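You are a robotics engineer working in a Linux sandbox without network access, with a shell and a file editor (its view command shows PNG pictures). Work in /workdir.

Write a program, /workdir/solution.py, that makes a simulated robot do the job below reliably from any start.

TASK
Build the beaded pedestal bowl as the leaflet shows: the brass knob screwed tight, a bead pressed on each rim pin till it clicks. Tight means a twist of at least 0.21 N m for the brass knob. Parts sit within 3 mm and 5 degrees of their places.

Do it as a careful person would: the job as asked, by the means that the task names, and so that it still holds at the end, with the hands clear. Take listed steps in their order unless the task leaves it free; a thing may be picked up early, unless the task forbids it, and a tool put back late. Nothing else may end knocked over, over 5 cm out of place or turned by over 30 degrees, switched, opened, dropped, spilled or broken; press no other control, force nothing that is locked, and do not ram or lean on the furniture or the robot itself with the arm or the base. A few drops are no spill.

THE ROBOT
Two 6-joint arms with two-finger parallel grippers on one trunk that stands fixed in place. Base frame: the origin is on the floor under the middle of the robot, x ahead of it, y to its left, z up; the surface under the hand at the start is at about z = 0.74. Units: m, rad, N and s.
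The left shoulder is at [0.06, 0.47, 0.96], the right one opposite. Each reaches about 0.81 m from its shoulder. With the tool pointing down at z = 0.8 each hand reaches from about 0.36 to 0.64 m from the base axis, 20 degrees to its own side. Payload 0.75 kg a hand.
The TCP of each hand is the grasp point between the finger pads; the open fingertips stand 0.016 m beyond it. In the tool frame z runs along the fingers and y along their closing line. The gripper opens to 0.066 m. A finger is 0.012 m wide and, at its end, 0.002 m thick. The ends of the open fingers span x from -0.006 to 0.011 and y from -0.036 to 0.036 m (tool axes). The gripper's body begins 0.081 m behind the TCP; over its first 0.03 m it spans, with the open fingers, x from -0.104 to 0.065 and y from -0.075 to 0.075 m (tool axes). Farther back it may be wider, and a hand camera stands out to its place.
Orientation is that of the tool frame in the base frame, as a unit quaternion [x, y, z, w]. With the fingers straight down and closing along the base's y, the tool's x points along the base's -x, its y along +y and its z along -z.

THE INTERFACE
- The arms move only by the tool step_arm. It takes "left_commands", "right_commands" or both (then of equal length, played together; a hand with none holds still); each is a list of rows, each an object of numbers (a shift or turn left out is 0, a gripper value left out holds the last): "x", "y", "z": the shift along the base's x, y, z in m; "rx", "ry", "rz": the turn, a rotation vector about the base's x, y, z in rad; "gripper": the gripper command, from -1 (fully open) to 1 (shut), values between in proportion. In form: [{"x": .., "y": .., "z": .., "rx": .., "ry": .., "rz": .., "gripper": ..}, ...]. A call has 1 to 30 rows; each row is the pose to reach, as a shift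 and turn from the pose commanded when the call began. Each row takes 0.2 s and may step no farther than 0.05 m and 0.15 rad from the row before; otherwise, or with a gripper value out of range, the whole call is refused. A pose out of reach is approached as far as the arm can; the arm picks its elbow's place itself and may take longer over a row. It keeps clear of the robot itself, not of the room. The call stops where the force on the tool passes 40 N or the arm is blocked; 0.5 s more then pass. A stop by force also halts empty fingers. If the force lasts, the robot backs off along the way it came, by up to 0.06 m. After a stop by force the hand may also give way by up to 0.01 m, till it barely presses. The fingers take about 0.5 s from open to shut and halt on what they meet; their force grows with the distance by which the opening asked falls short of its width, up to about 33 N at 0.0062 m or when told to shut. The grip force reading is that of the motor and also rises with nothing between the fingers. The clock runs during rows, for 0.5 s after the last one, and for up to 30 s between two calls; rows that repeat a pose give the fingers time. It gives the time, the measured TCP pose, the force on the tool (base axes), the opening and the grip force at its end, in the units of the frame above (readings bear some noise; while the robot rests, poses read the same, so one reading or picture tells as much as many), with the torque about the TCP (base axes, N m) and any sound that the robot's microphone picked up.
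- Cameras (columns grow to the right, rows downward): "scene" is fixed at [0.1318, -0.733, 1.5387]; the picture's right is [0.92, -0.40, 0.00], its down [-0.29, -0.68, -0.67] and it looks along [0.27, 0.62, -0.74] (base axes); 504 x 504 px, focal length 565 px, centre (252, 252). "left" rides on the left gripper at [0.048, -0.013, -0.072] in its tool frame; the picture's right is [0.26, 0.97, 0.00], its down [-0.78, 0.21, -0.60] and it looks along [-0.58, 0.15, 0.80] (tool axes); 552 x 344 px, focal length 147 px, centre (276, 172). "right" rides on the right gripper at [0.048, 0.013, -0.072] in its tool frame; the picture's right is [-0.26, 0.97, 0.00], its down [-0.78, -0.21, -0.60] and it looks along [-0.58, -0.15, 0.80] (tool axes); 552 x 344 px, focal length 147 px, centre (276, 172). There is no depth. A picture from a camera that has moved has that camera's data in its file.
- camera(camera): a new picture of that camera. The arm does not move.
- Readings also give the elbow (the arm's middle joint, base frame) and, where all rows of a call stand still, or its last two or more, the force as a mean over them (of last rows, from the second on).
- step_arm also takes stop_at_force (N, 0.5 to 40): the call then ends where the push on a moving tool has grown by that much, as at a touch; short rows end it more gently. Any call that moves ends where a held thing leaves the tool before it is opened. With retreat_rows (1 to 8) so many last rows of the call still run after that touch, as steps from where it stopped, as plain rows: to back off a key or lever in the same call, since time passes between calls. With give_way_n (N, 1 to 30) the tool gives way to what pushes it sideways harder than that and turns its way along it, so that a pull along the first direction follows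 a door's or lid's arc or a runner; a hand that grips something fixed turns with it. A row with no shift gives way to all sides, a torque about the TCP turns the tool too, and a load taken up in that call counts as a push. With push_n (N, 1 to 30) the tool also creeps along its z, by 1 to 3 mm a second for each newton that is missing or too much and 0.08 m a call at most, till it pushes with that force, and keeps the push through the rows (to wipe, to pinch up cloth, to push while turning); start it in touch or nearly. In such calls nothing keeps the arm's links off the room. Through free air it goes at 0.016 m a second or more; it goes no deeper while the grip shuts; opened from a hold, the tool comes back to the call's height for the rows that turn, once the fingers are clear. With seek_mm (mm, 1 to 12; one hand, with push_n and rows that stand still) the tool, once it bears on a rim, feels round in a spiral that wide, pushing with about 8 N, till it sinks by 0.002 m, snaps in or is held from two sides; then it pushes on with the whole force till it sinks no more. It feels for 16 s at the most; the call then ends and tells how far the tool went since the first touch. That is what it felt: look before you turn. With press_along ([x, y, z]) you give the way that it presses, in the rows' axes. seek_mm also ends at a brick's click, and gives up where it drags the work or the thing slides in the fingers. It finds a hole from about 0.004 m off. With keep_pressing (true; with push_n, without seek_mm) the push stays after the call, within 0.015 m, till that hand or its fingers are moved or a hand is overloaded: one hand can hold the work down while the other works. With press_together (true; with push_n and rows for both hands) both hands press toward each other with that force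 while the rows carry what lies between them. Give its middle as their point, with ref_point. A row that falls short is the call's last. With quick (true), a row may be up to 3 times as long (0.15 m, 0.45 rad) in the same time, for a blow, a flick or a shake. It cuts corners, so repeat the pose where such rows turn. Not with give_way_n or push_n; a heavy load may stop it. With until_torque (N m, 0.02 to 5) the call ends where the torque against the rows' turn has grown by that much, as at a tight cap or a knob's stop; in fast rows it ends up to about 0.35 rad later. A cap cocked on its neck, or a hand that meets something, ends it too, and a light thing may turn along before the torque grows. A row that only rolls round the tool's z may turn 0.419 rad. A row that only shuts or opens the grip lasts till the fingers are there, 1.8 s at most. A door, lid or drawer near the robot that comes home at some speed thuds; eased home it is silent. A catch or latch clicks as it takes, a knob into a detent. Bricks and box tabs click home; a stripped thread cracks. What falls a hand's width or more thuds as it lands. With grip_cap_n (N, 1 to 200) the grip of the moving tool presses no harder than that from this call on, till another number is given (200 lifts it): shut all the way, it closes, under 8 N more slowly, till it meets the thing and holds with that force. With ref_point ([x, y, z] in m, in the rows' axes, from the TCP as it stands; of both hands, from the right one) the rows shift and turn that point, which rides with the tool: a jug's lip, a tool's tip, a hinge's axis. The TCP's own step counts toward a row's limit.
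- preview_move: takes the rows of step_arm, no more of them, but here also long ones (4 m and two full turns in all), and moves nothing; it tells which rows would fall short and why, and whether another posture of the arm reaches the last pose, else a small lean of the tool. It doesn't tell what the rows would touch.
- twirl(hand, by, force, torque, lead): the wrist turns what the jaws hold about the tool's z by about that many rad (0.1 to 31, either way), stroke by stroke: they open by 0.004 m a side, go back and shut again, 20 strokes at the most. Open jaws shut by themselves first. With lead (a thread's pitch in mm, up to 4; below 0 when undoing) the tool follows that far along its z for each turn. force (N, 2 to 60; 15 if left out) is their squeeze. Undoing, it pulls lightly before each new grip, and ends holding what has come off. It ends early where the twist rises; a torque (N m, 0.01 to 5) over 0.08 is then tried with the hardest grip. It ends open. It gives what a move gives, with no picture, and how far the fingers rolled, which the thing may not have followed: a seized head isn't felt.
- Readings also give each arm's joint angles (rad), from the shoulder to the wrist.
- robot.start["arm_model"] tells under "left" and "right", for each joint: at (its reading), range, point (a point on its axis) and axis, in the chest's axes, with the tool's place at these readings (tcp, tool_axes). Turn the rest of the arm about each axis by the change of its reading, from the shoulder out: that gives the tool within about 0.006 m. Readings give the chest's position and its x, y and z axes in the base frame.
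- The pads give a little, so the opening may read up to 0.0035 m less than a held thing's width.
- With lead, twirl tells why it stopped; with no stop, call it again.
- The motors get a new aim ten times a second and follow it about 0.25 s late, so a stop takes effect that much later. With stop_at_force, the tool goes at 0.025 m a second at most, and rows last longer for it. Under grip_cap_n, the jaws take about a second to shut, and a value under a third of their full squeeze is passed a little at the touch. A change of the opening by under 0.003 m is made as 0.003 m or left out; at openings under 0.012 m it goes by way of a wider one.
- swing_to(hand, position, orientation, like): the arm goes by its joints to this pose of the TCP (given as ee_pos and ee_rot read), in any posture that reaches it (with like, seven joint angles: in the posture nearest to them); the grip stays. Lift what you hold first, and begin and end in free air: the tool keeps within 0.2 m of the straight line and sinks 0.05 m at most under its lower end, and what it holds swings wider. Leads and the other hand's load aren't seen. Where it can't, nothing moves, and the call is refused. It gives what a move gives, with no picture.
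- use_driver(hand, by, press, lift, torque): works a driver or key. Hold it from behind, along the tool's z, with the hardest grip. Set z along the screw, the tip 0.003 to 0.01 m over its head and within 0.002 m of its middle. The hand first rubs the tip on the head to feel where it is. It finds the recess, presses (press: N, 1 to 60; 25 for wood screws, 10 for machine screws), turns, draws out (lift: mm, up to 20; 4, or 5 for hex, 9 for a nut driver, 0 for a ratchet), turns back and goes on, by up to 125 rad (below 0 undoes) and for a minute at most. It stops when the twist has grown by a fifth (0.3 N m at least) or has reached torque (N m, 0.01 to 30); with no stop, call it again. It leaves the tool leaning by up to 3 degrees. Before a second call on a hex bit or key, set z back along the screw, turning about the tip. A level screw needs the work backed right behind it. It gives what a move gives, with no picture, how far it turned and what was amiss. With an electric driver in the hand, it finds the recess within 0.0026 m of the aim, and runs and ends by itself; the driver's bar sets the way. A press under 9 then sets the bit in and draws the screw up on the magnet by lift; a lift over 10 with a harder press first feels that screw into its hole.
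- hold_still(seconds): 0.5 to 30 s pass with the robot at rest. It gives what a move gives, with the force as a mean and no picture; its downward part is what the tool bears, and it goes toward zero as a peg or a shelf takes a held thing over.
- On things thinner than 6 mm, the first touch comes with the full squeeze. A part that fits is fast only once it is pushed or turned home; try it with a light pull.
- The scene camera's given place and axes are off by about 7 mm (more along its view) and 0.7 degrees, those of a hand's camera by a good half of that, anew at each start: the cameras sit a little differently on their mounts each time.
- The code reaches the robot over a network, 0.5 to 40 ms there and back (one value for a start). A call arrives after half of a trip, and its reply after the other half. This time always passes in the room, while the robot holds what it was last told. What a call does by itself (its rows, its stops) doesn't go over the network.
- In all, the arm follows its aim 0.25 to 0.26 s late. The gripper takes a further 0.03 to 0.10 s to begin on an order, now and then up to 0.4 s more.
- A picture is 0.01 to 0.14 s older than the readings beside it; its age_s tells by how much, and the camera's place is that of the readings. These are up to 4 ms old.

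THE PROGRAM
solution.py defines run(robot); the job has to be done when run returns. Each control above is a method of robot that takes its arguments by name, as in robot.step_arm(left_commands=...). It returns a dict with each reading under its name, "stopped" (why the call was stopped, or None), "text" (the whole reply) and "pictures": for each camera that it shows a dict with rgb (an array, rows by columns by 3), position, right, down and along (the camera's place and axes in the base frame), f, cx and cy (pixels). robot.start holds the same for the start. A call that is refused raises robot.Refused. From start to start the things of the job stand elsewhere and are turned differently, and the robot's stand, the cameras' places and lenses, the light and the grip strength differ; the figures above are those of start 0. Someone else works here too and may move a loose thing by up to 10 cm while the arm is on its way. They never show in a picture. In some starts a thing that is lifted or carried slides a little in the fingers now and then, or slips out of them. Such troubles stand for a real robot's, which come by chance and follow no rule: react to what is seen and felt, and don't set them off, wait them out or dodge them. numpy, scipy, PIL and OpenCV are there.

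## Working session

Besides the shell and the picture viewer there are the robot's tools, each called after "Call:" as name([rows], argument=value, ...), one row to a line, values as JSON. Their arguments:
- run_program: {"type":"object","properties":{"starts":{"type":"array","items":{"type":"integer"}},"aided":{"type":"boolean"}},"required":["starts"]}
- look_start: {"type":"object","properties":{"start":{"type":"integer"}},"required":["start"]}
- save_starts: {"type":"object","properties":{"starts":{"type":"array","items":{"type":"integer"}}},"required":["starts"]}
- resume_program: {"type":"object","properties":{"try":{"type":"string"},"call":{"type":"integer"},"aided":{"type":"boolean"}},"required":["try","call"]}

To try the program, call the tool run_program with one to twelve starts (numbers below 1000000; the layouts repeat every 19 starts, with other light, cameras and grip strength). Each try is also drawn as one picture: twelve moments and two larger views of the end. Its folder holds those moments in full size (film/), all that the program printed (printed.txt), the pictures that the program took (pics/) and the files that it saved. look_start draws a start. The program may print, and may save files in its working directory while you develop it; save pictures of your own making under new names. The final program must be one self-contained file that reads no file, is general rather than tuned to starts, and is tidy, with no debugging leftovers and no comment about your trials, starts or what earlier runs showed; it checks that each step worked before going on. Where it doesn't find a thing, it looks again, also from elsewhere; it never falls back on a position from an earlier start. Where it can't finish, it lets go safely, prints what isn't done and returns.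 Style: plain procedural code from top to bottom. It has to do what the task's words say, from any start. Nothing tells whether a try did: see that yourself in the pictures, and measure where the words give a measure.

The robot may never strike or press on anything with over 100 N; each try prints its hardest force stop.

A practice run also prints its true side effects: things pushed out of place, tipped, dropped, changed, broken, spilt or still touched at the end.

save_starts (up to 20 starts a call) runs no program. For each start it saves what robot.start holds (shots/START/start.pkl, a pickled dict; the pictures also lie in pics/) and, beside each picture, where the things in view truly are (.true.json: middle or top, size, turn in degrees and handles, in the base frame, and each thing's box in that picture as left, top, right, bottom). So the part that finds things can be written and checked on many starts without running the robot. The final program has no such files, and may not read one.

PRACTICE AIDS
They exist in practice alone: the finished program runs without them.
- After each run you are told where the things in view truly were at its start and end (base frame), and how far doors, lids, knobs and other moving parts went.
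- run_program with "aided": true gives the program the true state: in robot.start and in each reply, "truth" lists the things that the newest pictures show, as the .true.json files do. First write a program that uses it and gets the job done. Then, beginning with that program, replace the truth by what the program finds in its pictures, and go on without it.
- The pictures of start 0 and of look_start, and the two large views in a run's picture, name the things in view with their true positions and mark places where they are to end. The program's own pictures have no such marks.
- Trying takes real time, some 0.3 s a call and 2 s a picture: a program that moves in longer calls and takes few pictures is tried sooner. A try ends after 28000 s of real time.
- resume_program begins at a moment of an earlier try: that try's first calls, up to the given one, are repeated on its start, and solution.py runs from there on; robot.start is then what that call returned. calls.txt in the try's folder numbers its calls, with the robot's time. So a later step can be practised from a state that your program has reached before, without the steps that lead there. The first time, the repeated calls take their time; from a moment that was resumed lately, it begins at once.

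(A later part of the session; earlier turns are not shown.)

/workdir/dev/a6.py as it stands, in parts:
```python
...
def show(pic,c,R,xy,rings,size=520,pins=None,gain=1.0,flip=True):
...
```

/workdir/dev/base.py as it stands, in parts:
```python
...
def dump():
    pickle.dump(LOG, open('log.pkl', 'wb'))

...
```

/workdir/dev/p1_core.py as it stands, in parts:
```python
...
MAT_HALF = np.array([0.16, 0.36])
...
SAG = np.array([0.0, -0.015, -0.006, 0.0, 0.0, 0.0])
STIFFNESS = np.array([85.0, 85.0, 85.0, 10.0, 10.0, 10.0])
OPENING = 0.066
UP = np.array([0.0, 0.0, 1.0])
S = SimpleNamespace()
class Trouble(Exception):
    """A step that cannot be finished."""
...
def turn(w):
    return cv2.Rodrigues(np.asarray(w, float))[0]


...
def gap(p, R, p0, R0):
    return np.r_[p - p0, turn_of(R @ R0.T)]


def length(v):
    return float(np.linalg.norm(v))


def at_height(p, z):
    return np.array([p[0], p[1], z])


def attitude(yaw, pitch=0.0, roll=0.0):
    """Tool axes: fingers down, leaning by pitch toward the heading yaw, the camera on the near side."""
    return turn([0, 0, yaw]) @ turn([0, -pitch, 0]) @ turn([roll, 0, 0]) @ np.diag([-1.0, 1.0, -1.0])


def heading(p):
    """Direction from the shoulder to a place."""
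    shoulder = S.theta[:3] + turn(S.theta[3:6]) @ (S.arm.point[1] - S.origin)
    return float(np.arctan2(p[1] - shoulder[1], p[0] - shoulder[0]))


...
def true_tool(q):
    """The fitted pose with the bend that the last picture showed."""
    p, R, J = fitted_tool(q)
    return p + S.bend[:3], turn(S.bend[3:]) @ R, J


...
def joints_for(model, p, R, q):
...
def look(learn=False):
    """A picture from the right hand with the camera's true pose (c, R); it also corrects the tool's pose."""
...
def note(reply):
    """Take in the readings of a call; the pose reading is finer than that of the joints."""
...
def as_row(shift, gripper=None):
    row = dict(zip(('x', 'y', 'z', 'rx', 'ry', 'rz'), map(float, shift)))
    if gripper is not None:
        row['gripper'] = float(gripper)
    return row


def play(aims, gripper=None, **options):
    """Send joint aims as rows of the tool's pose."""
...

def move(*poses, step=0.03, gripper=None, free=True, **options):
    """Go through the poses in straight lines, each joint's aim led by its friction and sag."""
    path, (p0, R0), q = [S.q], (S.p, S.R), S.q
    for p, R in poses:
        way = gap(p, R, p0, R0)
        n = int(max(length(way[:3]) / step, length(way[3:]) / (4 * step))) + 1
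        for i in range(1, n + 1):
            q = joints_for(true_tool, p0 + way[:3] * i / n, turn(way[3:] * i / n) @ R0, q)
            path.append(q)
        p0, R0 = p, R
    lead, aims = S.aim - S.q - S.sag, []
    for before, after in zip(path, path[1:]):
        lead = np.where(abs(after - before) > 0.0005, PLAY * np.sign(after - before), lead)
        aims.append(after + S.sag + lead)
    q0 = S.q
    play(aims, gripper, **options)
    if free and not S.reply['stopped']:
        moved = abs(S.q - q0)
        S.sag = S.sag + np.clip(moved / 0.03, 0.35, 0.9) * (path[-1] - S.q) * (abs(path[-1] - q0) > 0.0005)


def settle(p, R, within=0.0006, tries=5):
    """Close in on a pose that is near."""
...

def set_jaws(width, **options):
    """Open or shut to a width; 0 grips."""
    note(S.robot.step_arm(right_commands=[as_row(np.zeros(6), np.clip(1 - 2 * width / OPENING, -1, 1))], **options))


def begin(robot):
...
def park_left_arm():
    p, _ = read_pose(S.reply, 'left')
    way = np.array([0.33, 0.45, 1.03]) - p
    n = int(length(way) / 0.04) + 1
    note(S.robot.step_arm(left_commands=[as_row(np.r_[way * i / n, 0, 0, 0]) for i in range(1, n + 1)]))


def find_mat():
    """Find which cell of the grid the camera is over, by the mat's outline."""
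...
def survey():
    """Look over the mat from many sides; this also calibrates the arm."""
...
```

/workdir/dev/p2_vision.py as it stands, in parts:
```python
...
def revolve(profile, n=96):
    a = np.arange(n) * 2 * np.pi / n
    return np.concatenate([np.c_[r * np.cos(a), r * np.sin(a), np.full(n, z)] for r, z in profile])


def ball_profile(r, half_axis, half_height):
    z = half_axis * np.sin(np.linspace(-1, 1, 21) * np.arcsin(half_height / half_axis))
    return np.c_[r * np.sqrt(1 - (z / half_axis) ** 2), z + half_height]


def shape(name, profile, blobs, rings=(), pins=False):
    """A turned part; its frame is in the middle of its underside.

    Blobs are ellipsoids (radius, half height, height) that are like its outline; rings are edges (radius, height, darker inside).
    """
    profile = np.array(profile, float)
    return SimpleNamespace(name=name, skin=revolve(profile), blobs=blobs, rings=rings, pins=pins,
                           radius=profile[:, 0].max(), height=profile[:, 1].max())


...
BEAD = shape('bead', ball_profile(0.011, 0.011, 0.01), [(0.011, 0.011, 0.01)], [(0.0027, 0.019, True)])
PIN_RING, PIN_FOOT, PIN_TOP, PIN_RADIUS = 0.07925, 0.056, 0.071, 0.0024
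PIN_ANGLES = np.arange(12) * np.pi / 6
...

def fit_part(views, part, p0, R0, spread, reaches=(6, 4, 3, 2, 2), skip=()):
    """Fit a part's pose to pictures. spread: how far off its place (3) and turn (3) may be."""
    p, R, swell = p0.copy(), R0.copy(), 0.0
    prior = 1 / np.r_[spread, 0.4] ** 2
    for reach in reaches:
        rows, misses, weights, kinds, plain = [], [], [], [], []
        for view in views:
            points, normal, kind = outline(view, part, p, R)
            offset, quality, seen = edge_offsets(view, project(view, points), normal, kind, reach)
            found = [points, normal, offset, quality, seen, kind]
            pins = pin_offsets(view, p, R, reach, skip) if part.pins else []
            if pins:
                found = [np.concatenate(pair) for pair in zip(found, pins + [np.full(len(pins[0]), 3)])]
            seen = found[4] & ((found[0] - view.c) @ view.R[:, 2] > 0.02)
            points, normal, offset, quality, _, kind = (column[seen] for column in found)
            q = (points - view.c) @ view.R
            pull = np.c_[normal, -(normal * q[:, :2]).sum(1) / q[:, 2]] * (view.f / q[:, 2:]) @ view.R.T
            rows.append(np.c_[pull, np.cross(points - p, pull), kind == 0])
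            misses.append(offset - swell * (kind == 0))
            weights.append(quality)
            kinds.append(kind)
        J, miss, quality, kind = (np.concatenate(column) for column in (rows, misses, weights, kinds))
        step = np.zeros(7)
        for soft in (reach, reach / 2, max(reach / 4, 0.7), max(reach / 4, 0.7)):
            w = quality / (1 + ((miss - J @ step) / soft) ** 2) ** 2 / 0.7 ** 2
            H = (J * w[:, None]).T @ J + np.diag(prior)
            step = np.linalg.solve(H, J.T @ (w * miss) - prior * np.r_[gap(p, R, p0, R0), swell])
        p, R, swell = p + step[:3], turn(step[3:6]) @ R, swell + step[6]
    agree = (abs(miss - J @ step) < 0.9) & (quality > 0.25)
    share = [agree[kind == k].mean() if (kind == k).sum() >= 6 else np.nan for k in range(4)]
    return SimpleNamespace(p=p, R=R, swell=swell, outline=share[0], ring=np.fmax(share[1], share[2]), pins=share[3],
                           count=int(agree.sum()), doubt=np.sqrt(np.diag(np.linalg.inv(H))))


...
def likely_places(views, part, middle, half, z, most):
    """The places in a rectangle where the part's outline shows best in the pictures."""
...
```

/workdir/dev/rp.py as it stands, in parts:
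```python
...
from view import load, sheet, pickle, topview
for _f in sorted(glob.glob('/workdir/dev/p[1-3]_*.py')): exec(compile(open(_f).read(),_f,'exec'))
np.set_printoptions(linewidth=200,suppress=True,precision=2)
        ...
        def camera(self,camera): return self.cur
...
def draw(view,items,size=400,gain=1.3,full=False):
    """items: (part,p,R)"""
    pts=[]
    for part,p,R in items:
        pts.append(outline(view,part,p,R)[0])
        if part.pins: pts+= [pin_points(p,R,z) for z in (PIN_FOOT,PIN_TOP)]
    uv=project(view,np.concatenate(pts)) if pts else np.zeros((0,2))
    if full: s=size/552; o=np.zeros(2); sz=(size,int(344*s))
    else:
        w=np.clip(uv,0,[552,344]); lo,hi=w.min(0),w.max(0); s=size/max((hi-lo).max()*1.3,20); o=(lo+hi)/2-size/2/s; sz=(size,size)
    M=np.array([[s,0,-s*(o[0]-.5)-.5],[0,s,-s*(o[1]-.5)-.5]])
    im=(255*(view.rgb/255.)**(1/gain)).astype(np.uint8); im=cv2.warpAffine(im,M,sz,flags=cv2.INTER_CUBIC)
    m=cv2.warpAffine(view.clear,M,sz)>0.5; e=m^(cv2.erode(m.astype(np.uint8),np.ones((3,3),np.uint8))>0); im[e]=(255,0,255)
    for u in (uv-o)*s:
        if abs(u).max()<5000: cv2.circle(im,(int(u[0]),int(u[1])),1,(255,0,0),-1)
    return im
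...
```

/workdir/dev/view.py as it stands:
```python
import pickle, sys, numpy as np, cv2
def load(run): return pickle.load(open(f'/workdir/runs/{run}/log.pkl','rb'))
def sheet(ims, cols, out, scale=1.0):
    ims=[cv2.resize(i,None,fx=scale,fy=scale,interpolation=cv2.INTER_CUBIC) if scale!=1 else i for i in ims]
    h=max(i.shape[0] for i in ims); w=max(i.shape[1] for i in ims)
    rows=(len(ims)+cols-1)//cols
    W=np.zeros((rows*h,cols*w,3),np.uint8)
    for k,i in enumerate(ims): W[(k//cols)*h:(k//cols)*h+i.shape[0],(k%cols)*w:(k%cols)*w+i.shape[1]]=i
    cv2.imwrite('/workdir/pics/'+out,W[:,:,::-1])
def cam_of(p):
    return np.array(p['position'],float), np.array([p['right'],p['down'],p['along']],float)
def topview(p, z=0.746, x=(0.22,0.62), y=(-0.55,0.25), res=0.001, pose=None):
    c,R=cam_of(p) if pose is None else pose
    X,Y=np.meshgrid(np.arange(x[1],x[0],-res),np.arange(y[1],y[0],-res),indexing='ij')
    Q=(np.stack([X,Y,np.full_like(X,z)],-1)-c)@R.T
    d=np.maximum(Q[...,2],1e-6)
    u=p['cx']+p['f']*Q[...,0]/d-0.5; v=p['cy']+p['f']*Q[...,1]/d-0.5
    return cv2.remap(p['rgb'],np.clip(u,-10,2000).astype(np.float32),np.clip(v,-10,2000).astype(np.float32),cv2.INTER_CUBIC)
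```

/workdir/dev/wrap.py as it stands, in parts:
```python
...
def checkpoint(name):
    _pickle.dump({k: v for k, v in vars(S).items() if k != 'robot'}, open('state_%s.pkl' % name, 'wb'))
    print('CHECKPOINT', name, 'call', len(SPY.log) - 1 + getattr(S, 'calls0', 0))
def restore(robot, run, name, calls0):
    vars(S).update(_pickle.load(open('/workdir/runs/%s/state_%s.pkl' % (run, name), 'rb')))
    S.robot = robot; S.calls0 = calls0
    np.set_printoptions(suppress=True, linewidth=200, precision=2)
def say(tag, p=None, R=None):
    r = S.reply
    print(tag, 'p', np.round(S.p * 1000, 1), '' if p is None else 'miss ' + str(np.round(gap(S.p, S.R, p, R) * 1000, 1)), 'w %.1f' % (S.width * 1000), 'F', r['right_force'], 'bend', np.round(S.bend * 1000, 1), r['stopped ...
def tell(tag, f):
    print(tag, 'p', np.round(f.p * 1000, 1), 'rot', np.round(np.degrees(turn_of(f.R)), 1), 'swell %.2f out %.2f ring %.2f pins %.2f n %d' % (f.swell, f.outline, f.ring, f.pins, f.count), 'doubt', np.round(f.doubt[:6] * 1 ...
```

```bash
cd /workdir
python - <<'E'
s=open('/workdir/dev/p1_core.py').read()
s=s.replace("STIFFNESS = np.array([85.0, 85.0, 85.0, 10.0, 10.0, 10.0])","STIFFNESS = np.array([240.0, 240.0, 240.0, 100.0, 100.0, 100.0])")
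s=s.replace('''def heading(p):''','''def least_turn(a, b):
    """The smallest turn, as a vector, that takes the direction a to b."""
    axis = np.cross(a, b)
    return axis * np.arctan2(length(axis), a @ b) / max(length(axis), 1e-9)


def wrap(angle):
    return (angle + np.pi) % (2 * np.pi) - np.pi


def lean_and_yaw(R):
    lean = least_turn(-UP, R[:, 2])
    x = turn(-lean) @ R[:, 0]
    return lean, np.arctan2(-x[1], -x[0])


def heading(p):''')
a=s.index('def move(*poses'); b=s.index('    lead, aims = S.aim')
s=s[:a]+'''def joints_along(p0, R0, q, p, R, step):
    """Joint angles along a straight line; the wrist rolls the way round that its range allows."""
    (lean0, yaw0), (lean, yaw) = lean_and_yaw(R0), lean_and_yaw(R)
    roll = wrap(yaw - yaw0)
    end = q[5] - roll + wrap(heading(p - WRIST * R[:, 2]) - heading(p0 - WRIST * R0[:, 2]))
    roll += end - wrap(end)
    n = int(max(length(p - p0) / step, (length(lean - lean0) + abs(roll)) / (4 * step))) + 1
    path = []
    for share in np.arange(1, n + 1) / n:
        q = joints_for(true_tool, p0 + share * (p - p0), turn(lean0 + share * (lean - lean0)) @ attitude(yaw0 + share * roll), q)
        path.append(q)
    return path


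def move(*poses, step=0.03, gripper=None, free=True, **options):
    """Go through the poses in straight lines, each joint's aim led by its friction and sag."""
    path = [S.q]
    for last, pose in zip(((S.p, S.R),) + poses, poses):
        path += joints_along(*last, path[-1], *pose, step)
'''+s[b:]
s=s.replace("OPENING = 0.066","OPENING, WRIST = 0.066, 0.2")
open('/workdir/dev/p1_core.py','w').write(s)

s=open('/workdir/dev/p2_vision.py').read()
s=s.replace('''def fit_part(views, part, p0, R0, spread, reaches=(6, 4, 3, 2, 2), skip=()):
    """Fit a part's pose to pictures. spread: how far off its place (3) and turn (3) may be."""
    p, R, swell = p0.copy(), R0.copy(), 0.0
    prior = 1 / np.r_[spread, 0.4] ** 2''','''def fit_part(views, part, p0, R0, spread, axes=np.eye(3), reaches=(6, 4, 3, 2, 2), skip=()):
    """Fit a part's pose to pictures. spread: how far off its place (3, along the axes) and turn (3) may be."""
    p, R, swell = p0.copy(), R0.copy(), 0.0
    prior = np.diag(1 / np.r_[spread, 0.4] ** 2)
    prior[:3, :3] = axes @ prior[:3, :3] @ axes.T''')
s=s.replace("H = (J * w[:, None]).T @ J + np.diag(prior)\n            step = np.linalg.solve(H, J.T @ (w * miss) - prior * np.r_[gap(p, R, p0, R0), swell])","H = (J * w[:, None]).T @ J + prior\n            step = np.linalg.solve(H, J.T @ (w * miss) - prior @ np.r_[gap(p, R, p0, R0), swell])")
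s=s.replace("rows, misses, weights, kinds, plain = [], [], [], [], []","rows, misses, weights, kinds = [], [], [], []")
a=s.index('def shape('); b=s.index('PIN_RING, PIN_FOOT')
s=s[:a]+'''def shape(name, profile, blobs, solids, rings=(), **more):
    """A turned part; its frame is in the middle of its underside.

    profile: (radius, height) of its hull; blobs: ellipsoids (radius, half height, height) like its outline;
    solids: cylinders (radius, from, to) that contain it; rings: further edges (radius, height, darker inside).
    """
    profile = np.array(profile, float)
    return SimpleNamespace(name=name, skin=revolve(profile), blobs=blobs, solids=solids, rings=rings,
                           radius=profile[:, 0].max(), height=profile[:, 1].max(), **more)


PLINTH = shape('plinth', [(0.06, 0.001), (0.06, 0.0175)], [(0.06, 0.001, 0.0175), (0.06, 0.001, 0.001)],
               [(0.06, 0.0, 0.018), (0.004, 0.018, 0.111)])
FOOT = shape('foot', [(0.049, 0.0), (0.049, 0.002), (0.022, 0.052)], [(0.049, 0.001, 0.001), (0.022, 0.001, 0.052)],
             [(0.049, 0.0, 0.008), (0.042, 0.0, 0.017), (0.033, 0.0, 0.028), (0.026, 0.0, 0.052)], [(0.0037, 0.052, False)],
             hold=0.045, pad=(0.002, 0.0, 0.011), width=0.045, pitches=(0, 15, -15, 30, -30), hole=0.049, seat=0.018)
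COLLAR = shape('collar', ball_profile(0.02, 0.0135, 0.013), [(0.02, 0.0135, 0.013)], [(0.02, 0.0, 0.026)], [(0.0037, 0.0255, True)],
               hold=0.013, pad=(0.002, 0.0, 0.008), width=0.0378, pitches=(0, 15, -15, 30, -30), hole=0.0, seat=0.07)
DISH = shape('dish', [(0.0852, 0.0522), (0.084, 0.0565)], [(0.085, 0.002, 0.054), (0.0735, 0.001, 0.056)],
             [(0.052, 0.0, 0.015), (0.068, 0.015, 0.035), (0.078, 0.035, 0.05), (0.086, 0.05, 0.072)],
             [(0.0735, 0.0558, False), (0.0035, 0.0055, False)], width=0.0066, hole=0.0, seat=0.096)
KNOB = shape('knob', [(0.014, 0.0), (0.014, 0.015), (0.012, 0.0175), (0.007, 0.0195), (0.001, 0.02)], [(0.0145, 0.0145, 0.009)],
             [(0.014, 0.0, 0.02)], hold=0.011, pad=(0.0, 0.0, 0.01), width=0.0268, pitches=(0,), hole=0.0, seat=0.101)
BEAD = shape('bead', ball_profile(0.011, 0.011, 0.01), [(0.011, 0.011, 0.01)], [(0.011, 0.0, 0.02)], [(0.0027, 0.019, True)],
             hold=0.01, pad=(0.003, 0.0, 0.0105), width=0.0205, pitches=(-18, 18, -30, 30))
ROD_TOP, RACK_TOP = 0.111, 0.01
'''+s[b:]
s=s.replace("if part.pins else []","if part is DISH else []")
open('/workdir/dev/p2_vision.py','w').write(s)
s=open('/workdir/dev/rp.py').read()
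s=s.replace("if part.pins:","if part is DISH:").replace("p[1-3]_*.py","p[1-9]_*.py")
open('/workdir/dev/rp.py','w').write(s)
E
cat > dev/p3_plan.py <<'E'


# ---------------------------------------------------------------- planning

def lattice(x, y, z, step=0.015):
    return np.stack(np.meshgrid(*(np.linspace(a, b, int((b - a) / step) + 2) for a, b in (x, y, z))), -1).reshape(-1, 3)


HAND = np.concatenate([lattice((-0.022, 0.022), (-0.075, 0.075), (-0.107, -0.081)), lattice((0.03, 0.065), (-0.005, 0.035), (-0.1, -0.068)),
                       lattice((-0.13, -0.04), (-0.038, 0.038), (-0.152, -0.103)), lattice((-0.04, 0.04), (-0.04, 0.04), (-0.24, -0.107), 0.025)])
JAW = np.concatenate([lattice((x - half, x + half), (0.0, thick), (z, z))[::2] for z, x, half, thick in (
    (0.016, 0.003, 0.0055, 0.003), (0.008, 0.003, 0.007, 0.005), (0.0, 0.002, 0.009, 0.009), (-0.01, 0.001, 0.012, 0.013), (-0.02, 0.0, 0.015, 0.018),
    (-0.035, 0.0, 0.021, 0.025), (-0.052, 0.0, 0.027, 0.031), (-0.066, 0.0, 0.025, 0.031))])


def thing(part, p, R=np.eye(3)):
    S.things.append(SimpleNamespace(part=part, p=p, R=R, placed=False))
    return S.things[-1]


def clearance(poses, width, but=()):
    """The least distance of the hand from the things on the table, over some poses."""
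    hand = np.concatenate([HAND] + [(JAW + [0, width / 2, 0]) * [1, side, 1] for side in (-1, 1)])
    x, y, r, low, high = np.array([(*t.p[:2], r, t.p[2] + low, t.p[2] + high) for t in S.things if not any(t is b for b in but)
                                   for r, low, high in t.part.solids]).T
    least = 1.0
    for p, R in poses:
        px, py, pz = (p + hand @ R.T).T[..., None]
        least = min(least, np.maximum(np.hypot(px - x, py - y) - r, np.maximum(pz - high, low - pz)).min())
    return least


def strain(p, R):
    """How awkward a pose is for the arm: 0 at ease, 1 and more out of reach."""
    toward = heading(p - WRIST * R[:, 2])
    q = joints_for(true_tool, p, R, np.array([toward, 0.3, 1.5, 0.0, 1.2, wrap(toward - lean_and_yaw(R)[1])]))
    if length(gap(p, R, *true_tool(q)[:2])) > 0.001:
        return 2.0
    return max(0.0, (q[1] - 0.9) / 0.27, (1.0 - q[2]) / 0.65, (q[2] - 2.3) / 0.5, (abs(q[3]) - 0.5) / 0.8,
               (0.7 - q[4]) / 0.45, (q[4] - 1.8) / 0.3, (abs(wrap(q[5])) - 2.6) / 0.35)


def backed(p, R, z):
    """The pose drawn back along the fingers to a height."""
    return p + R[:, 2] * max(z - p[2], 0.0) / R[2, 2], R


def safe_height():
    """Where the TCP passes over everything, with what it holds."""
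    top = max(t.p[2] + high for t in S.things if t is not S.carried for _, _, high in t.part.solids)
    return top + 0.02 + (max(S.p[2] - held()[0][2], 0.016) if S.carried else 0.016)


def travel(p, R, **options):
    z = safe_height()
    move(backed(S.p, S.R, z), backed(p, R, z), (p, R), **options)


def held():
    """The pose of what the hand holds."""
    return S.p + S.R @ S.held[0], S.R @ S.held[1]


def tool_for(p, R, height=0.0):
    """The tool's pose, near the attitude R, that sets the held part upright with that height of its axis at p."""
    R = turn(least_turn(R @ S.held[1][:, 2], UP)) @ R
    return p - height * UP - R @ S.held[0], R


def opening_for(part):
    return 0.03 if part is DISH else min(part.width + 0.016, OPENING)


def grip_pose(item, R):
    """The TCP's place for a grip with this attitude."""
    if item.part is DISH:
        inward = at_height(R[:, 2], 0.0) / length(R[:2, 2])
        return item.p - 0.0785 * inward + 0.055 * UP + 0.012 * R[:, 2]
    return item.p + item.part.hold * item.R[:, 2] - R @ item.part.pad


def grip_choices(item):
    """Attitudes for a grip, each with its cost. The dish is taken by its wall, between two pins."""
    part, toward = item.part, heading(item.p)
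    if part is DISH:
        sides = PIN_ANGLES + np.pi / 12 + np.arctan2(item.R[1, 0], item.R[0, 0])
        return [(attitude(side - hand * np.pi / 2, 0.0, hand * np.radians(33)), abs(wrap(side - toward)) + 0.2 * (hand < 0))
                for side in sides for hand in (1, -1) if abs(wrap(side - toward)) < 1.7]
    liked = {'bead': -2.4, 'knob': 2.4}.get(part.name, 0.0)
    return [(attitude(toward + off, np.radians(pitch)), 0.2 * abs(off - liked) + 0.6 * rank)
            for rank, pitch in enumerate(part.pitches) for off in np.radians(np.arange(-165, 166, 15))]


def plan_grip(item):
    """The best attitude that is within reach and clear of the other things, or None."""
    part, best, least = item.part, None, np.inf
    for R, cost in sorted(grip_choices(item), key=lambda choice: choice[1]):
        if cost > least:
            break
        p = grip_pose(item, R)
        effort = strain(p, R)
        if part in (FOOT, COLLAR, DISH):
            effort = max(effort, strain(p - item.p + at_height(S.plinth.p, ROD_TOP + 0.01), R))
        room = clearance([backed(p, R, p[2] + up) for up in np.arange(0, 0.17, 0.02)], opening_for(part), [item])
        cost += effort + 60 * max(0.015 - room, 0.0)
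        if effort < 1 and room > 0.002 and cost < least:
            best, least = R, cost
    return best
E
cat > dev/p4_job.py <<'E'


# ---------------------------------------------------------------- finding

def convincing(fit, least=0.6):
    return fit.outline > least and not fit.ring < 0.5 and fit.count >= 10 and abs(fit.swell) < 0.7


def find_all(views, part, middle, half, heights, most):
    """Fits of the part wherever it shows in a rectangle, the plainest first."""
    fits = []
    for z in heights:
        for p, score in likely_places(views, part, middle, half, z, most + 3):
            if score > 0.25:
                turns = np.arange(4) * np.pi / 24 if part is DISH else [0.0]
                spread = [0.004, 0.004, 0.002, 1e-4, 1e-4, 0.05 if part is DISH else 1e-4]
                fits.append(max((fit_part(views, part, p, turn(a * UP), spread) for a in turns), key=lambda fit: fit.count))
    found = []
    for fit in sorted(fits, key=lambda fit: -fit.outline):
        if convincing(fit) and all(length(fit.p - other.p) > 1.5 * part.radius for other in found):
            found.append(fit)
    return found[:most]


def take_stock(views):
    for part in (PLINTH, FOOT, COLLAR, DISH, KNOB, BEAD):
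        for fit in find_all(views, part, (0.0, 0.0), MAT_HALF + 0.05, [RACK_TOP if part is BEAD else 0.0], 12 if part is BEAD else 1):
            thing(part, fit.p, fit.R)
    S.plinth = loose(PLINTH)[0]
    S.plinth.placed = True


def loose(part):
    return [t for t in S.things if t.part is part and not t.placed]


def confirm(item, view):
    """Is the thing still where it was? If so, its place is brought up to date."""
    fit = fit_part([view], item.part, item.p, item.R, [0.003, 0.003, 0.0002, 1e-4, 1e-4, 0.02 if item.part is DISH else 1e-4])
    if convincing(fit, 0.55):
        item.p, item.R = at_height(fit.p, item.p[2]), fit.R
    return convincing(fit, 0.55)


def find_again(item):
    views = []
    for yaw in (-0.9, 0.0, 0.9):
        R = attitude(heading(item.p) + yaw, 0.1)
        travel(at_height(item.p, safe_height()) + 0.06 * R[:, 0], R, gripper=-1)
        views.append(look(learn=True))
    for fit in find_all(views, item.part, item.p[:2], (0.13, 0.13), [0.0], 1):
        item.p, item.R = fit.p, fit.R
        return
    raise Trouble('the %s was not found' % item.part.name)


def see_held(view):
    """Measure how the part sits in the hand."""
    part, (p, R) = S.carried.part, held()
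    if part is DISH:
        starts = [turn(S.R[:, 0] * tilt) for tilt in (0.0, -0.08, 0.08)]
        fit = max((fit_part([view], part, S.p + T @ (p - S.p), T @ R, [0.003] * 3 + [0.05] * 3) for T in starts), key=lambda fit: fit.count)
    else:
        fit = fit_part([view], part, p, R, [0.0015, 0.0005, 0.0012] + [0.01 if part is KNOB else 0.04] * 2 + [1e-4], S.R)
    if convincing(fit, 0.5):
        S.held = S.R.T @ (fit.p - S.p), S.R.T @ fit.R
    return convincing(fit, 0.5)


# ---------------------------------------------------------------- handling

def jaws(width):
    return float(np.clip(1 - 2 * width / OPENING, -1, 1))


def fetch(item):
    """Pick a thing up; it is looked at again until the moment that the jaws shut."""
    part = item.part
    for _ in range(6):
        R = plan_grip(item)
        if R is None:
            raise Trouble('there is no way to grip the ' + part.name)
        travel(grip_pose(item, R) - 0.04 * R[:, 2], R, gripper=jaws(opening_for(part)))
        if confirm(item, look(learn=True)):
            move((grip_pose(item, R), R), step=0.012)
            if confirm(item, look()):
                settle(grip_pose(item, R), R, 0.001)
                set_jaws(0.0)
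                if abs(S.width - part.width) < 0.003:
                    S.carried, S.held, S.loaded = item, (S.R.T @ (item.p - S.p), S.R.T @ item.R), True
                    if part is not DISH:
                        S.held[0][1] = -part.hold * S.held[1][1, 2]
                    move((S.p + 0.025 * UP, R), step=0.012)
                    see_held(look())
                    return
                set_jaws(opening_for(part))
        find_again(item)
    raise Trouble('the %s could not be picked up' % part.name)


def let_go():
    item = S.carried
    item.p, item.R = held()
    set_jaws(opening_for(item.part))
    S.carried, S.loaded = None, False


def lower_onto_rod(R):
    """Bring the held part's hole down over the end of the rod."""
    part = S.carried.part
    travel(*tool_for(at_height(S.plinth.p, ROD_TOP + 0.015), R))
    see_held(look())
    for attempt in range(8):
        aside = 0.0012 * (attempt > 1) * np.array([np.cos(2.4 * attempt), np.sin(2.4 * attempt), 0.0])
        tip = at_height(S.plinth.p, ROD_TOP) + aside
        move(tool_for(tip + 0.005 * UP, R, part.hole), step=0.008)
        see_held(look())
        settle(*tool_for(tip + 0.003 * UP, R, part.hole), 0.0005)
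        goal = tool_for(tip - 0.005 * UP, R, part.hole)
        move(goal, step=0.002, free=False)
        if S.p[2] < goal[0][2] + 0.0025:
            return
    raise Trouble('the %s would not go onto the rod' % part.name)


def stack(item):
    fetch(item)
    R = S.R
    lower_onto_rod(R)
    p, R = tool_for(at_height(S.plinth.p, item.part.seat), R)
    if S.p[2] > p[2] + 0.008:
        move((p + 0.006 * UP, R), step=0.005, free=False)
    move((p - 0.002 * UP, R), step=0.002, free=False)
    let_go()
    item.p, item.placed = at_height(S.plinth.p, item.part.seat), True


def run(robot):
    begin(robot)
    S.things, S.carried = [], None
    park_left_arm()
    find_mat()
    take_stock(survey())
    for part in (FOOT, COLLAR, DISH):
        stack(loose(part)[0])
    checkpoint('dish')
    fetch(loose(KNOB)[0])
    lower_onto_rod(S.R)
    checkpoint('knob')
E
python - <<'E'
w=open('/workdir/dev/wrap.py').read()
w=w.replace("""    _pickle.dump({k: v for k, v in vars(S).items() if k != 'robot'}, open('state_%s.pkl' % name, 'wb'))""","""    _pickle.dump({k: v for k, v in vars(S).items() if k != 'robot'}, open('state_%s.pkl' % name, 'wb'))""")
w=w.replace("""    S.robot = robot; S.calls0 = calls0""","""    S.robot = robot; S.calls0 = calls0
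    for t in getattr(S, 'things', []): t.part = globals()[t.part.name.upper()]""")
w+='''
np.set_printoptions(suppress=True, linewidth=200, precision=2)
def _n(): return '#%d' % (len(SPY.log) - 1)
def _trace(name, show):
    if name not in globals(): return
    f = globals()[name]
    def g(*a, **k):
        r = f(*a, **k)
        print(name, show(r, *a, **k), _n())
        return r
    globals()[name] = g
_fit = fit_part; _last = [None]
def fit_part(*a, **k):
    _last[0] = _fit(*a, **k); return _last[0]
def _lf():
    f = _last[0]; return 'p %s tilt %s sw %.2f out %.2f ring %.2f pins %.2f n %d' % (np.round(f.p * 1000, 1), np.round(np.degrees(f.R[:2, 2]), 1), f.swell, f.outline, f.ring, f.pins, f.count)
def _arm(): return 'tcp %s w %.1f F %s %s' % (np.round(S.p * 1000, 1), S.width * 1000, S.reply['right_force'], S.reply['stopped'] or '')
_trace('confirm', lambda r, item, *a, **k: '%s %s %s' % (item.part.name, r, _lf()))
_trace('see_held', lambda r, *a, **k: '%s held %s %s' % (r, np.round(S.held[0] * 1000, 1), _lf()))
_trace('plan_grip', lambda r, item, *a, **k: '%s %s' % (item.part.name, None if r is None else 'lean %s yaw %.0f' % (np.round(np.degrees(lean_and_yaw(r)[0][:2])), np.degrees(lean_and_yaw(r)[1]))))
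_trace('settle', lambda r, p, R, *a, **k: 'miss %s %s' % (np.round(gap(S.p, S.R, p, R) * 1000, 1), _arm()))
_trace('take_stock', lambda r, *a: ' '.join('%s%s' % (t.part.name, np.round(t.p * 1000).astype(int)) for t in S.things))
_trace('find_again', lambda r, item, *a, **k: '%s %s' % (item.part.name, np.round(item.p * 1000, 1)))
_trace('lower_onto_rod', lambda r, *a, **k: _arm())
_trace('let_go', lambda r, *a, **k: _arm())
'''
open('/workdir/dev/wrap.py','w').write(w)
E
cat > dev/build.sh <<'E'
#!/bin/bash
# build.sh [extra files]: dev build with wrapper
cd /workdir; cat dev/p[1-9]_*.py "$@" dev/wrap.py > solution.py; python -m py_compile solution.py
E
chmod +x dev/build.sh; dev/build.sh
```

```text
(no output)
```

Call:
run_program(starts=[6])

```text
start 6: the program ran to its end; ended at 131 s after 87 calls; force stops 0; side effects: none; picture: runs/012_start6/film.png
truly, at the start (base frame, m): marble plinth middle [0.453, -0.147, 0.801], turned -90.0 degrees; flared foot middle [0.318, -0.022, 0.772], turned -90.0 degrees; wooden collar middle [0.303, -0.117, 0.759], turned -90.0 degrees; fluted dish middle [0.453, 0.108, 0.781], turned -90.0 degrees; brass knob middle [0.303, -0.197, 0.756], turned -90.0 degrees; rim bead middle [0.313, -0.287, 0.766], turned -90.0 degrees; rim bead middle [0.313, -0.339, 0.766], turned -90.0 degrees; rim bead middle [0.313, -0.391, 0.766], turned -90.0 degrees; rim bead middle [0.313, -0.443, 0.766], turned -90.0 degrees; rim bead middle [0.383, -0.287, 0.766], turned -90.0 degrees; rim bead middle [0.383, -0.339, 0.766], turned -90.0 degrees; rim bead middle [0.383, -0.391, 0.766], turned -90.0 degrees; rim bead middle [0.383, -0.443, 0.766], turned -90.0 degrees; rim bead middle [0.453, -0.287, 0.766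], turned -90.0 degrees; rim bead middle [0.453, -0.339, 0.766], turned -90.0 degrees; rim bead middle [0.453, -0.391, 0.766], turned -90.0 degrees
truly, at the end (base frame, m): marble plinth middle [0.453, -0.147, 0.801], turned -90.0 degrees; flared foot middle [0.453, -0.147, 0.79], turned -90.0 degrees; wooden collar middle [0.43, 0.015, 0.759], turned 72.0 degrees; fluted dish middle [0.461, 0.133, 0.781], turned -75.0 degrees; brass knob middle [0.303, -0.197, 0.756], turned -90.0 degrees; rim bead middle [0.313, -0.287, 0.766], turned -90.0 degrees; rim bead middle [0.313, -0.339, 0.766], turned -90.0 degrees; rim bead middle [0.313, -0.391, 0.766], turned -90.0 degrees; rim bead middle [0.313, -0.443, 0.766], turned -90.0 degrees; rim bead middle [0.383, -0.287, 0.766], turned -90.0 degrees; rim bead middle [0.383, -0.339, 0.766], turned -90.0 degrees; rim bead middle [0.383, -0.391, 0.766], turned -90.0 degrees; rim bead middle [0.383, -0.443, 0.766], turned -90.0 degrees; rim bead middle [0.453, -0.287, 0.766], turned -90.0 degrees; rim bead middle [0.453, -0.339, 0.766], turned -90.0 degrees; rim bead middle [0.453, -0.391, 0.766], turned -90.0 degrees
 [ 1.9 -0.3 56.8] p [-85.1 124.3  20.8] tilt [0.4 0.4] sw -0.02 out 1.00 ring 0.88 pins nan n 75 #34
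see_held True held [ 1.8 -0.3 57.1] p [ 52.5  -0.7 127. ] tilt [-0.2 -0. ] sw 0.08 out 1.00 ring 0.88 pins nan n 75 #36
see_held True held [ 1.7 -0.3 57.1] p [50.3 -0.6 68.2] tilt [-0.3 -0.2] sw 0.10 out 1.00 ring 0.75 pins nan n 73 #38
settle miss [-0.6  0.2 -1.2 -3.   2.1 -0.5] tcp [ 50.4   2.2 120.9] w 45.0 F [5.1, 4.4, -2.3]  #43
lower_onto_rod tcp [ 51.7   1.6 115.4] w 45.0 F [0.9, 0.9, 2.2]  #44
let_go tcp [51.6  1.7 73.3] w 61.0 F [-2.2, -2.7, 0.6]  #47
plan_grip collar lean [ 0. -0.] yaw 56 #47
confirm collar True p [-99.9  30.2   0.4] tilt [-0. -0.] sw -0.21 out 1.00 ring 1.00 pins nan n 88 #49
confirm collar True p [-100.    30.     0.4] tilt [-0. -0.] sw -0.22 out 0.99 ring 0.75 pins nan n 83 #51
settle miss [ 0.7 -0.3 -0.1 -2.4  2.6  0.6] tcp [-98.2  31.4  21.4] w 54.1 F [-3.8, -5.8, 1.7]  #52
see_held True held [ 1.8 -0.2 21.5] p [-99.1  30.4  24. ] tilt [-0.4 -0.4] sw -0.03 out 1.00 ring 1.00 pins nan n 60 #55
see_held True held [ 1.4 -0.3 21.8] p [ 49.8  -2.4 120.4] tilt [ 0.3 -0.1] sw 0.10 out 1.00 ring 1.00 pins nan n 60 #57
see_held True held [ 1.4 -0.3 21.9] p [ 51.1   5.3 120.7] tilt [-0.6 -0.9] sw 0.12 out 1.00 ring 1.00 pins nan n 60 #59
settle miss [ 0.7 -0.2  1.7 -1.  -0.9  4. ] tcp [ 52.    1.9 137.5] w 37.9 F [-1.7, -1.6, -3.2]  #64
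lower_onto_rod tcp [ 51.9   2.  128.3] w 37.9 F [0.9, 0.6, 2.8]  #65
let_go tcp [51.8  2.1 91. ] w 53.9 F [-3.4, -2.5, -0.7]  #68
plan_grip dish lean [32. -9.] yaw -15 #68
confirm dish False p [ 50.3 254.9   0.3] tilt [0. 0.] sw -0.37 out 0.72 ring 0.40 pins 0.60 n 49 #70
find_again dish [ 47.7 257.6  -0.1] #76
plan_grip dish lean [33. -5.] yaw -9 #76
confirm dish True p [ 47.7 257.8  -0.3] tilt [0. 0.] sw -0.12 out 0.83 ring 0.71 pins 1.00 n 46 #78
confirm dish False p [ 46.6 255.   -0.1] tilt [0. 0.] sw 0.01 out 0.15 ring 0.21 pins 0.22 n 12 #80
Traceback (most recent call last):
  File "solution.py", line 929, in run
    _inner_run(SPY)
    ~~~~~~~~~~^^^^^
  File "solution.py", line 897, in run
    stack(loose(part)[0])
    ~~~~~^^^^^^^^^^^^^^^^
  File "solution.py", line 879, in stack
    fetch(item)
    ~~~~~^^^^^^
  File "solution.py", line 849, in fetch
    find_again(item)
    ~~~~~~~~~~^^^^^^
  File "solution.py", line 955, in g
    r = f(*a, **k)
  File "solution.py", line 806, in find_again
    raise Trouble('the %s was not found' % item.part.name)
<run_path>.Trouble: the dish was not found
```

```bash
cd /workdir; head -24 runs/012_start6/printed.txt | cut -c1-250
```

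```text
take_stock plinth[50  0 -1] foot[-85 125   0] collar[-100   30    0] dish[ 50 255   1] knob[-100  -50    1] bead[ -20 -296   11] bead[ -90 -296   10] bead[ -90 -140   10] bead[  50 -244   11] bead[ -20 -140   10] bead[ -90 -192   10] bead[ -20 -244  
plan_grip foot lean [ 0. -0.] yaw 60 #25
confirm foot True p [-84.7 125.3  -0.2] tilt [0. 0.] sw -0.11 out 1.00 ring 1.00 pins nan n 87 #27
confirm foot True p [-84.8 125.1  -0.3] tilt [0. 0.] sw -0.22 out 1.00 ring 1.00 pins nan n 81 #29
settle miss [ 0.6  0.3  0.6  2.3  0.1 -3.9] tcp [-83.2 127.2  56.3] w 61.0 F [4.7, 6.9, -2.6]  #31
see_held True held [ 1.9 -0.3 56.8] p [-85.1 124.3  20.8] tilt [0.4 0.4] sw -0.02 out 1.00 ring 0.88 pins nan n 75 #34
see_held True held [ 1.8 -0.3 57.1] p [ 52.5  -0.7 127. ] tilt [-0.2 -0. ] sw 0.08 out 1.00 ring 0.88 pins nan n 75 #36
see_held True held [ 1.7 -0.3 57.1] p [50.3 -0.6 68.2] tilt [-0.3 -0.2] sw 0.10 out 1.00 ring 0.75 pins nan n 73 #38
settle miss [-0.6  0.2 -1.2 -3.   2.1 -0.5] tcp [ 50.4   2.2 120.9] w 45.0 F [5.1, 4.4, -2.3]  #43
lower_onto_rod tcp [ 51.7   1.6 115.4] w 45.0 F [0.9, 0.9, 2.2]  #44
let_go tcp [51.6  1.7 73.3] w 61.0 F [-2.2, -2.7, 0.6]  #47
plan_grip collar lean [ 0. -0.] yaw 56 #47
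confirm collar True p [-99.9  30.2   0.4] tilt [-0. -0.] sw -0.21 out 1.00 ring 1.00 pins nan n 88 #49
confirm collar True p [-100.    30.     0.4] tilt [-0. -0.] sw -0.22 out 0.99 ring 0.75 pins nan n 83 #51
settle miss [ 0.7 -0.3 -0.1 -2.4  2.6  0.6] tcp [-98.2  31.4  21.4] w 54.1 F [-3.8, -5.8, 1.7]  #52
see_held True held [ 1.8 -0.2 21.5] p [-99.1  30.4  24. ] tilt [-0.4 -0.4] sw -0.03 out 1.00 ring 1.00 pins nan n 60 #55
see_held True held [ 1.4 -0.3 21.8] p [ 49.8  -2.4 120.4] tilt [ 0.3 -0.1] sw 0.10 out 1.00 ring 1.00 pins nan n 60 #57
see_held True held [ 1.4 -0.3 21.9] p [ 51.1   5.3 120.7] tilt [-0.6 -0.9] sw 0.12 out 1.00 ring 1.00 pins nan n 60 #59
settle miss [ 0.7 -0.2  1.7 -1.  -0.9  4. ] tcp [ 52.    1.9 137.5] w 37.9 F [-1.7, -1.6, -3.2]  #64
lower_onto_rod tcp [ 51.9   2.  128.3] w 37.9 F [0.9, 0.6, 2.8]  #65
let_go tcp [51.8  2.1 91. ] w 53.9 F [-3.4, -2.5, -0.7]  #68
plan_grip dish lean [32. -9.] yaw -15 #68
confirm dish False p [ 50.3 254.9   0.3] tilt [0. 0.] sw -0.37 out 0.72 ring 0.40 pins 0.60 n 49 #70
find_again dish [ 47.7 257.6  -0.1] #76
```

```bash
cd /workdir; python - <<'E'
s=open('dev/p3_plan.py').read()
s=s.replace('''def travel(p, R, **options):
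    z = safe_height()
    move(backed(S.p, S.R, z), backed(p, R, z), (p, R), **options)
''','''def travel(p, R, opening=None):
    """Draw back, cross above everything and come in along the fingers. The jaws change only once the hand is clear."""
    z = safe_height()
    if S.p[2] < z - 0.005:
        move(backed(S.p, S.R, z))
    move(backed(p, R, z), (p, R), gripper=None if opening is None else jaws(opening))
''')
open('dev/p3_plan.py','w').write(s)
s=open('dev/p1_core.py').read()
s=s.replace('''def set_jaws(width, **options):
    """Open or shut to a width; 0 grips."""
    note(S.robot.step_arm(right_commands=[as_row(np.zeros(6), np.clip(1 - 2 * width / OPENING, -1, 1))], **options))''','''def jaws(width):
    return float(np.clip(1 - 2 * width / OPENING, -1, 1))


def set_jaws(width, **options):
    """Open or shut to a width; 0 grips."""
    note(S.robot.step_arm(right_commands=[as_row(np.zeros(6), jaws(width))], **options))''')
open('dev/p1_core.py','w').write(s)
s=open('dev/p4_job.py').read()
s=s.replace('''def jaws(width):
    return float(np.clip(1 - 2 * width / OPENING, -1, 1))


''','')
s=s.replace("R, gripper=-1)","R, OPENING)").replace("R, gripper=jaws(opening_for(part)))","R, opening_for(part))")
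s=s.replace("not fit.ring < 0.5 and","not np.fmax(fit.ring, fit.pins) < 0.5 and")
s=s.replace("""            found.append(fit)
""","""            fit.p = at_height(fit.p, LEVELS[abs(LEVELS - fit.p[2]).argmin()])
            found.append(fit)
""")
s=s.replace("""# ---------------------------------------------------------------- finding
""","""# ---------------------------------------------------------------- finding

LEVELS = np.array([0.0, RACK_TOP, -0.006])   # mat, rack, table

""")
open('dev/p4_job.py','w').write(s)
E
dev/build.sh
```

```text
(no output)
```

Call:
run_program(starts=[6])

```text
start 6: the program ran to its end; ended at 143 s after 117 calls; force stops 0; side effects: pb knob is still touched; picture: runs/013_start6/film.png
truly, at the start (base frame, m): marble plinth middle [0.453, -0.147, 0.801], turned -90.0 degrees; flared foot middle [0.318, -0.022, 0.772], turned -90.0 degrees; wooden collar middle [0.303, -0.117, 0.759], turned -90.0 degrees; fluted dish middle [0.453, 0.108, 0.781], turned -90.0 degrees; brass knob middle [0.303, -0.197, 0.756], turned -90.0 degrees; rim bead middle [0.313, -0.287, 0.766], turned -90.0 degrees; rim bead middle [0.313, -0.339, 0.766], turned -90.0 degrees; rim bead middle [0.313, -0.391, 0.766], turned -90.0 degrees; rim bead middle [0.313, -0.443, 0.766], turned -90.0 degrees; rim bead middle [0.383, -0.287, 0.766], turned -90.0 degrees; rim bead middle [0.383, -0.339, 0.766], turned -90.0 degrees; rim bead middle [0.383, -0.391, 0.766], turned -90.0 degrees; rim bead middle [0.383, -0.443, 0.766], turned -90.0 degrees; rim bead middle [0.453, -0.287, 0.766], turned -90.0 degrees; rim bead middle [0.453, -0.339, 0.766], turned -90.0 degrees; rim bead middle [0.453, -0.391, 0.766], turned -90.0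 degrees
truly, at the end (base frame, m): marble plinth middle [0.453, -0.147, 0.801], turned -90.0 degrees; flared foot middle [0.453, -0.147, 0.79], turned -90.0 degrees; wooden collar middle [0.453, -0.147, 0.829], turned -90.0 degrees; fluted dish middle [0.453, -0.148, 0.878], turned -88.0 degrees; brass knob middle [0.453, -0.147, 0.863], turned -90.0 degrees; rim bead middle [0.313, -0.287, 0.766], turned -90.0 degrees; rim bead middle [0.313, -0.339, 0.766], turned -90.0 degrees; rim bead middle [0.313, -0.391, 0.766], turned -90.0 degrees; rim bead middle [0.313, -0.443, 0.766], turned -90.0 degrees; rim bead middle [0.383, -0.287, 0.766], turned -90.0 degrees; rim bead middle [0.383, -0.339, 0.766], turned -90.0 degrees; rim bead middle [0.383, -0.391, 0.766], turned -90.0 degrees; rim bead middle [0.383, -0.443, 0.766], turned -90.0 degrees; rim bead middle [0.453, -0.287, 0.766], turned -90.0 degrees; rim bead middle [0.453, -0.339, 0.766], turned -90.0 degrees; rim bead middle [0.453, -0.391, 0.766], turned -90.0 degrees
[-97.9  32.4  21.7] w 54.1 F [-0.7, -1.5, -4.5]  #55
see_held True held [ 3.3 -0.4 23. ] p [-98.1  32.2  24.9] tilt [-1.4 -0.1] sw 0.07 out 1.00 ring 1.00 pins nan n 61 #58
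see_held True held [ 3.2 -0.4 23.1] p [ 48.6  -3.1 122.2] tilt [1.  0.4] sw 0.19 out 0.98 ring 1.00 pins nan n 61 #61
see_held True held [ 3.2 -0.4 23.2] p [ 50.5   3.3 117.8] tilt [-0.3 -0.2] sw 0.20 out 1.00 ring 1.00 pins nan n 61 #63
settle miss [ 0.4 -0.5  0.6  3.6  1.1 -1.5] tcp [ 52.7   2.7 137.7] w 37.9 F [-7.7, -5.9, -0.5]  #68
lower_onto_rod tcp [ 52.2   4.1 130.1] w 37.9 F [0.5, 1.2, 2.8]  #69
let_go tcp [51.9  4.2 91. ] w 53.9 F [-0.3, -0.2, 2.2]  #72
plan_grip dish lean [32. -9.] yaw -15 #72
confirm dish True p [ 50.4 255.5  -0.3] tilt [0. 0.] sw -0.17 out 0.90 ring 0.75 pins 1.00 n 79 #75
confirm dish True p [ 50.3 255.4  -0.3] tilt [0. 0.] sw -0.01 out 0.95 ring 0.65 pins 1.00 n 56 #77
settle miss [ 0.1  1.   0.3  2.8 -1.5  0.7] tcp [ 31.8 186.8  45.2] w 29.9 F [3.1, 3.6, -3.8]  #81
see_held True held [ 1.2 34.  77.2] p [ 44.6 250.4  12.9] tilt [2.  5.3] sw 0.04 out 0.56 ring 0.29 pins 0.33 n 17 #84
see_held True held [ 3.4 36.8 70.2] p [ 54.8   2.6 126.9] tilt [-0.3  1.1] sw -0.15 out 0.60 ring 0.29 pins 0.00 n 16 #87
see_held True held [ 3.7 36.7 69.9] p [ 48.5  -1.9 113.7] tilt [0.8 1.3] sw 0.14 out 0.62 ring 0.36 pins 0.67 n 21 #89
settle miss [ 0.  -0.2 -0.2 -0.4  3.5  2.3] tcp [ 35.8 -67.2 152.6] w 5.6 F [-5.9, -2.9, -1.4]  #91
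lower_onto_rod tcp [ 36.1 -66.9 144.5] w 5.6 F [1.7, -0.3, 2.3]  #92
let_go tcp [ 36.1 -66.9 134.3] w 29.6 F [-2.7, -0.6, 0.0]  #95
CHECKPOINT dish call 95
plan_grip knob lean [ 0. -0.] yaw 169 #95
confirm knob True p [-99.8 -49.7  -0. ] tilt [0. 0.] sw -0.20 out 0.92 ring nan pins nan n 66 #99
confirm knob True p [-99.9 -49.7  -0. ] tilt [0. 0.] sw -0.16 out 1.00 ring nan pins nan n 72 #101
settle miss [-0.5 -0.4 -0.6 -4.1 -0.8  4.7] tcp [-100.3  -50.1   20.4] w 42.6 F [0.1, 0.5, 1.2]  #105
see_held True held [ 0.7 -0.1 20.1] p [-102.1  -51.3   23.1] tilt [ 0.2 -0.1] sw -0.17 out 1.00 ring nan pins nan n 37 #108
see_held True held [ 0.5 -0.2 20.3] p [ 50.3  -0.6 123. ] tilt [-0.1  0.1] sw -0.09 out 1.00 ring nan pins nan n 38 #111
see_held True held [ 0.5 -0.2 20.5] p [ 50.9  -0.1 114.3] tilt [-0.1  0.2] sw -0.07 out 0.97 ring nan pins nan n 36 #113
settle miss [-0.2  0.3 -0.5  1.9  0.9  1. ] tcp [ 49.7   0.6 133.9] w 26.9 F [8.2, 7.3, -1.4]  #116
lower_onto_rod tcp [ 49.9   0.9 126. ] w 26.9 F [1.2, 1.2, 0.7]  #117
CHECKPOINT knob call 117
```

```bash
cd /workdir; tail -n +18 runs/013_start6/printed.txt | head -14 | cut -c1-250
```

```text
see_held True held [ 3.2 -0.4 23.2] p [ 50.5   3.3 117.8] tilt [-0.3 -0.2] sw 0.20 out 1.00 ring 1.00 pins nan n 61 #63
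settle miss [ 0.4 -0.5  0.6  3.6  1.1 -1.5] tcp [ 52.7   2.7 137.7] w 37.9 F [-7.7, -5.9, -0.5]  #68
lower_onto_rod tcp [ 52.2   4.1 130.1] w 37.9 F [0.5, 1.2, 2.8]  #69
let_go tcp [51.9  4.2 91. ] w 53.9 F [-0.3, -0.2, 2.2]  #72
plan_grip dish lean [32. -9.] yaw -15 #72
confirm dish True p [ 50.4 255.5  -0.3] tilt [0. 0.] sw -0.17 out 0.90 ring 0.75 pins 1.00 n 79 #75
confirm dish True p [ 50.3 255.4  -0.3] tilt [0. 0.] sw -0.01 out 0.95 ring 0.65 pins 1.00 n 56 #77
settle miss [ 0.1  1.   0.3  2.8 -1.5  0.7] tcp [ 31.8 186.8  45.2] w 29.9 F [3.1, 3.6, -3.8]  #81
see_held True held [ 1.2 34.  77.2] p [ 44.6 250.4  12.9] tilt [2.  5.3] sw 0.04 out 0.56 ring 0.29 pins 0.33 n 17 #84
see_held True held [ 3.4 36.8 70.2] p [ 54.8   2.6 126.9] tilt [-0.3  1.1] sw -0.15 out 0.60 ring 0.29 pins 0.00 n 16 #87
see_held True held [ 3.7 36.7 69.9] p [ 48.5  -1.9 113.7] tilt [0.8 1.3] sw 0.14 out 0.62 ring 0.36 pins 0.67 n 21 #89
settle miss [ 0.  -0.2 -0.2 -0.4  3.5  2.3] tcp [ 35.8 -67.2 152.6] w 5.6 F [-5.9, -2.9, -1.4]  #91
lower_onto_rod tcp [ 36.1 -66.9 144.5] w 5.6 F [1.7, -0.3, 2.3]  #92
let_go tcp [ 36.1 -66.9 134.3] w 29.6 F [-2.7, -0.6, 0.0]  #95
```

```bash
cd /workdir; cat > dev/e11.py <<'E'

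def roll(by, step=0.13, **options):
    n = int(abs(by) / step) + 1
    play([S.aim + np.r_[0, 0, 0, 0, 0, by * (i + 1) / n] for i in range(n)], **options)

def st(tag):
    r = S.reply
    print(tag, 'q6 %.3f' % S.q[5], 'lag', np.round((S.aim - S.q - S.sag) * 1000, 1), 'p', np.round(S.p * 1000, 1), 'F', r['right_force'], 'T', r['right_wrist_torque'], 'w %.1f' % (S.width * 1000), r['stopped'] or '', [l for l in r['text'].split('\n') if 'sound' in l])
E
cat > dev/e12.py <<'E'
def run(robot):
    restore(robot, '013_start6', 'knob', 117)
    t, Rt = S.p.copy(), S.R.copy(); st('start')
    for k in range(1, 5):
        move((t - 0.002 * k * UP, Rt), step=0.002, free=False); st('down')
        if S.reply['right_force'][2] > 5: break
    for stroke in range(5):
        while S.q[5] < 2.0:
            roll(0.8, until_torque=0.15); st('turn')
            if S.reply['stopped'] or abs(S.reply['right_wrist_torque'][2]) > 0.15: break
        else:
            see_held(look()); set_jaws(0.04); roll(-2.4 - S.q[5]); st('back'); set_jaws(0)
            continue
        break
    checkpoint('snug')
    for k in range(12):
        roll(0.03); st('tight')
        if abs(S.reply['right_wrist_torque'][2]) > 0.4: break
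    look(); robot.camera(camera='scene')
    set_jaws(0.04); st('open')
E
dev/build.sh dev/e11.py dev/e12.py
```

```text
(no output)
```

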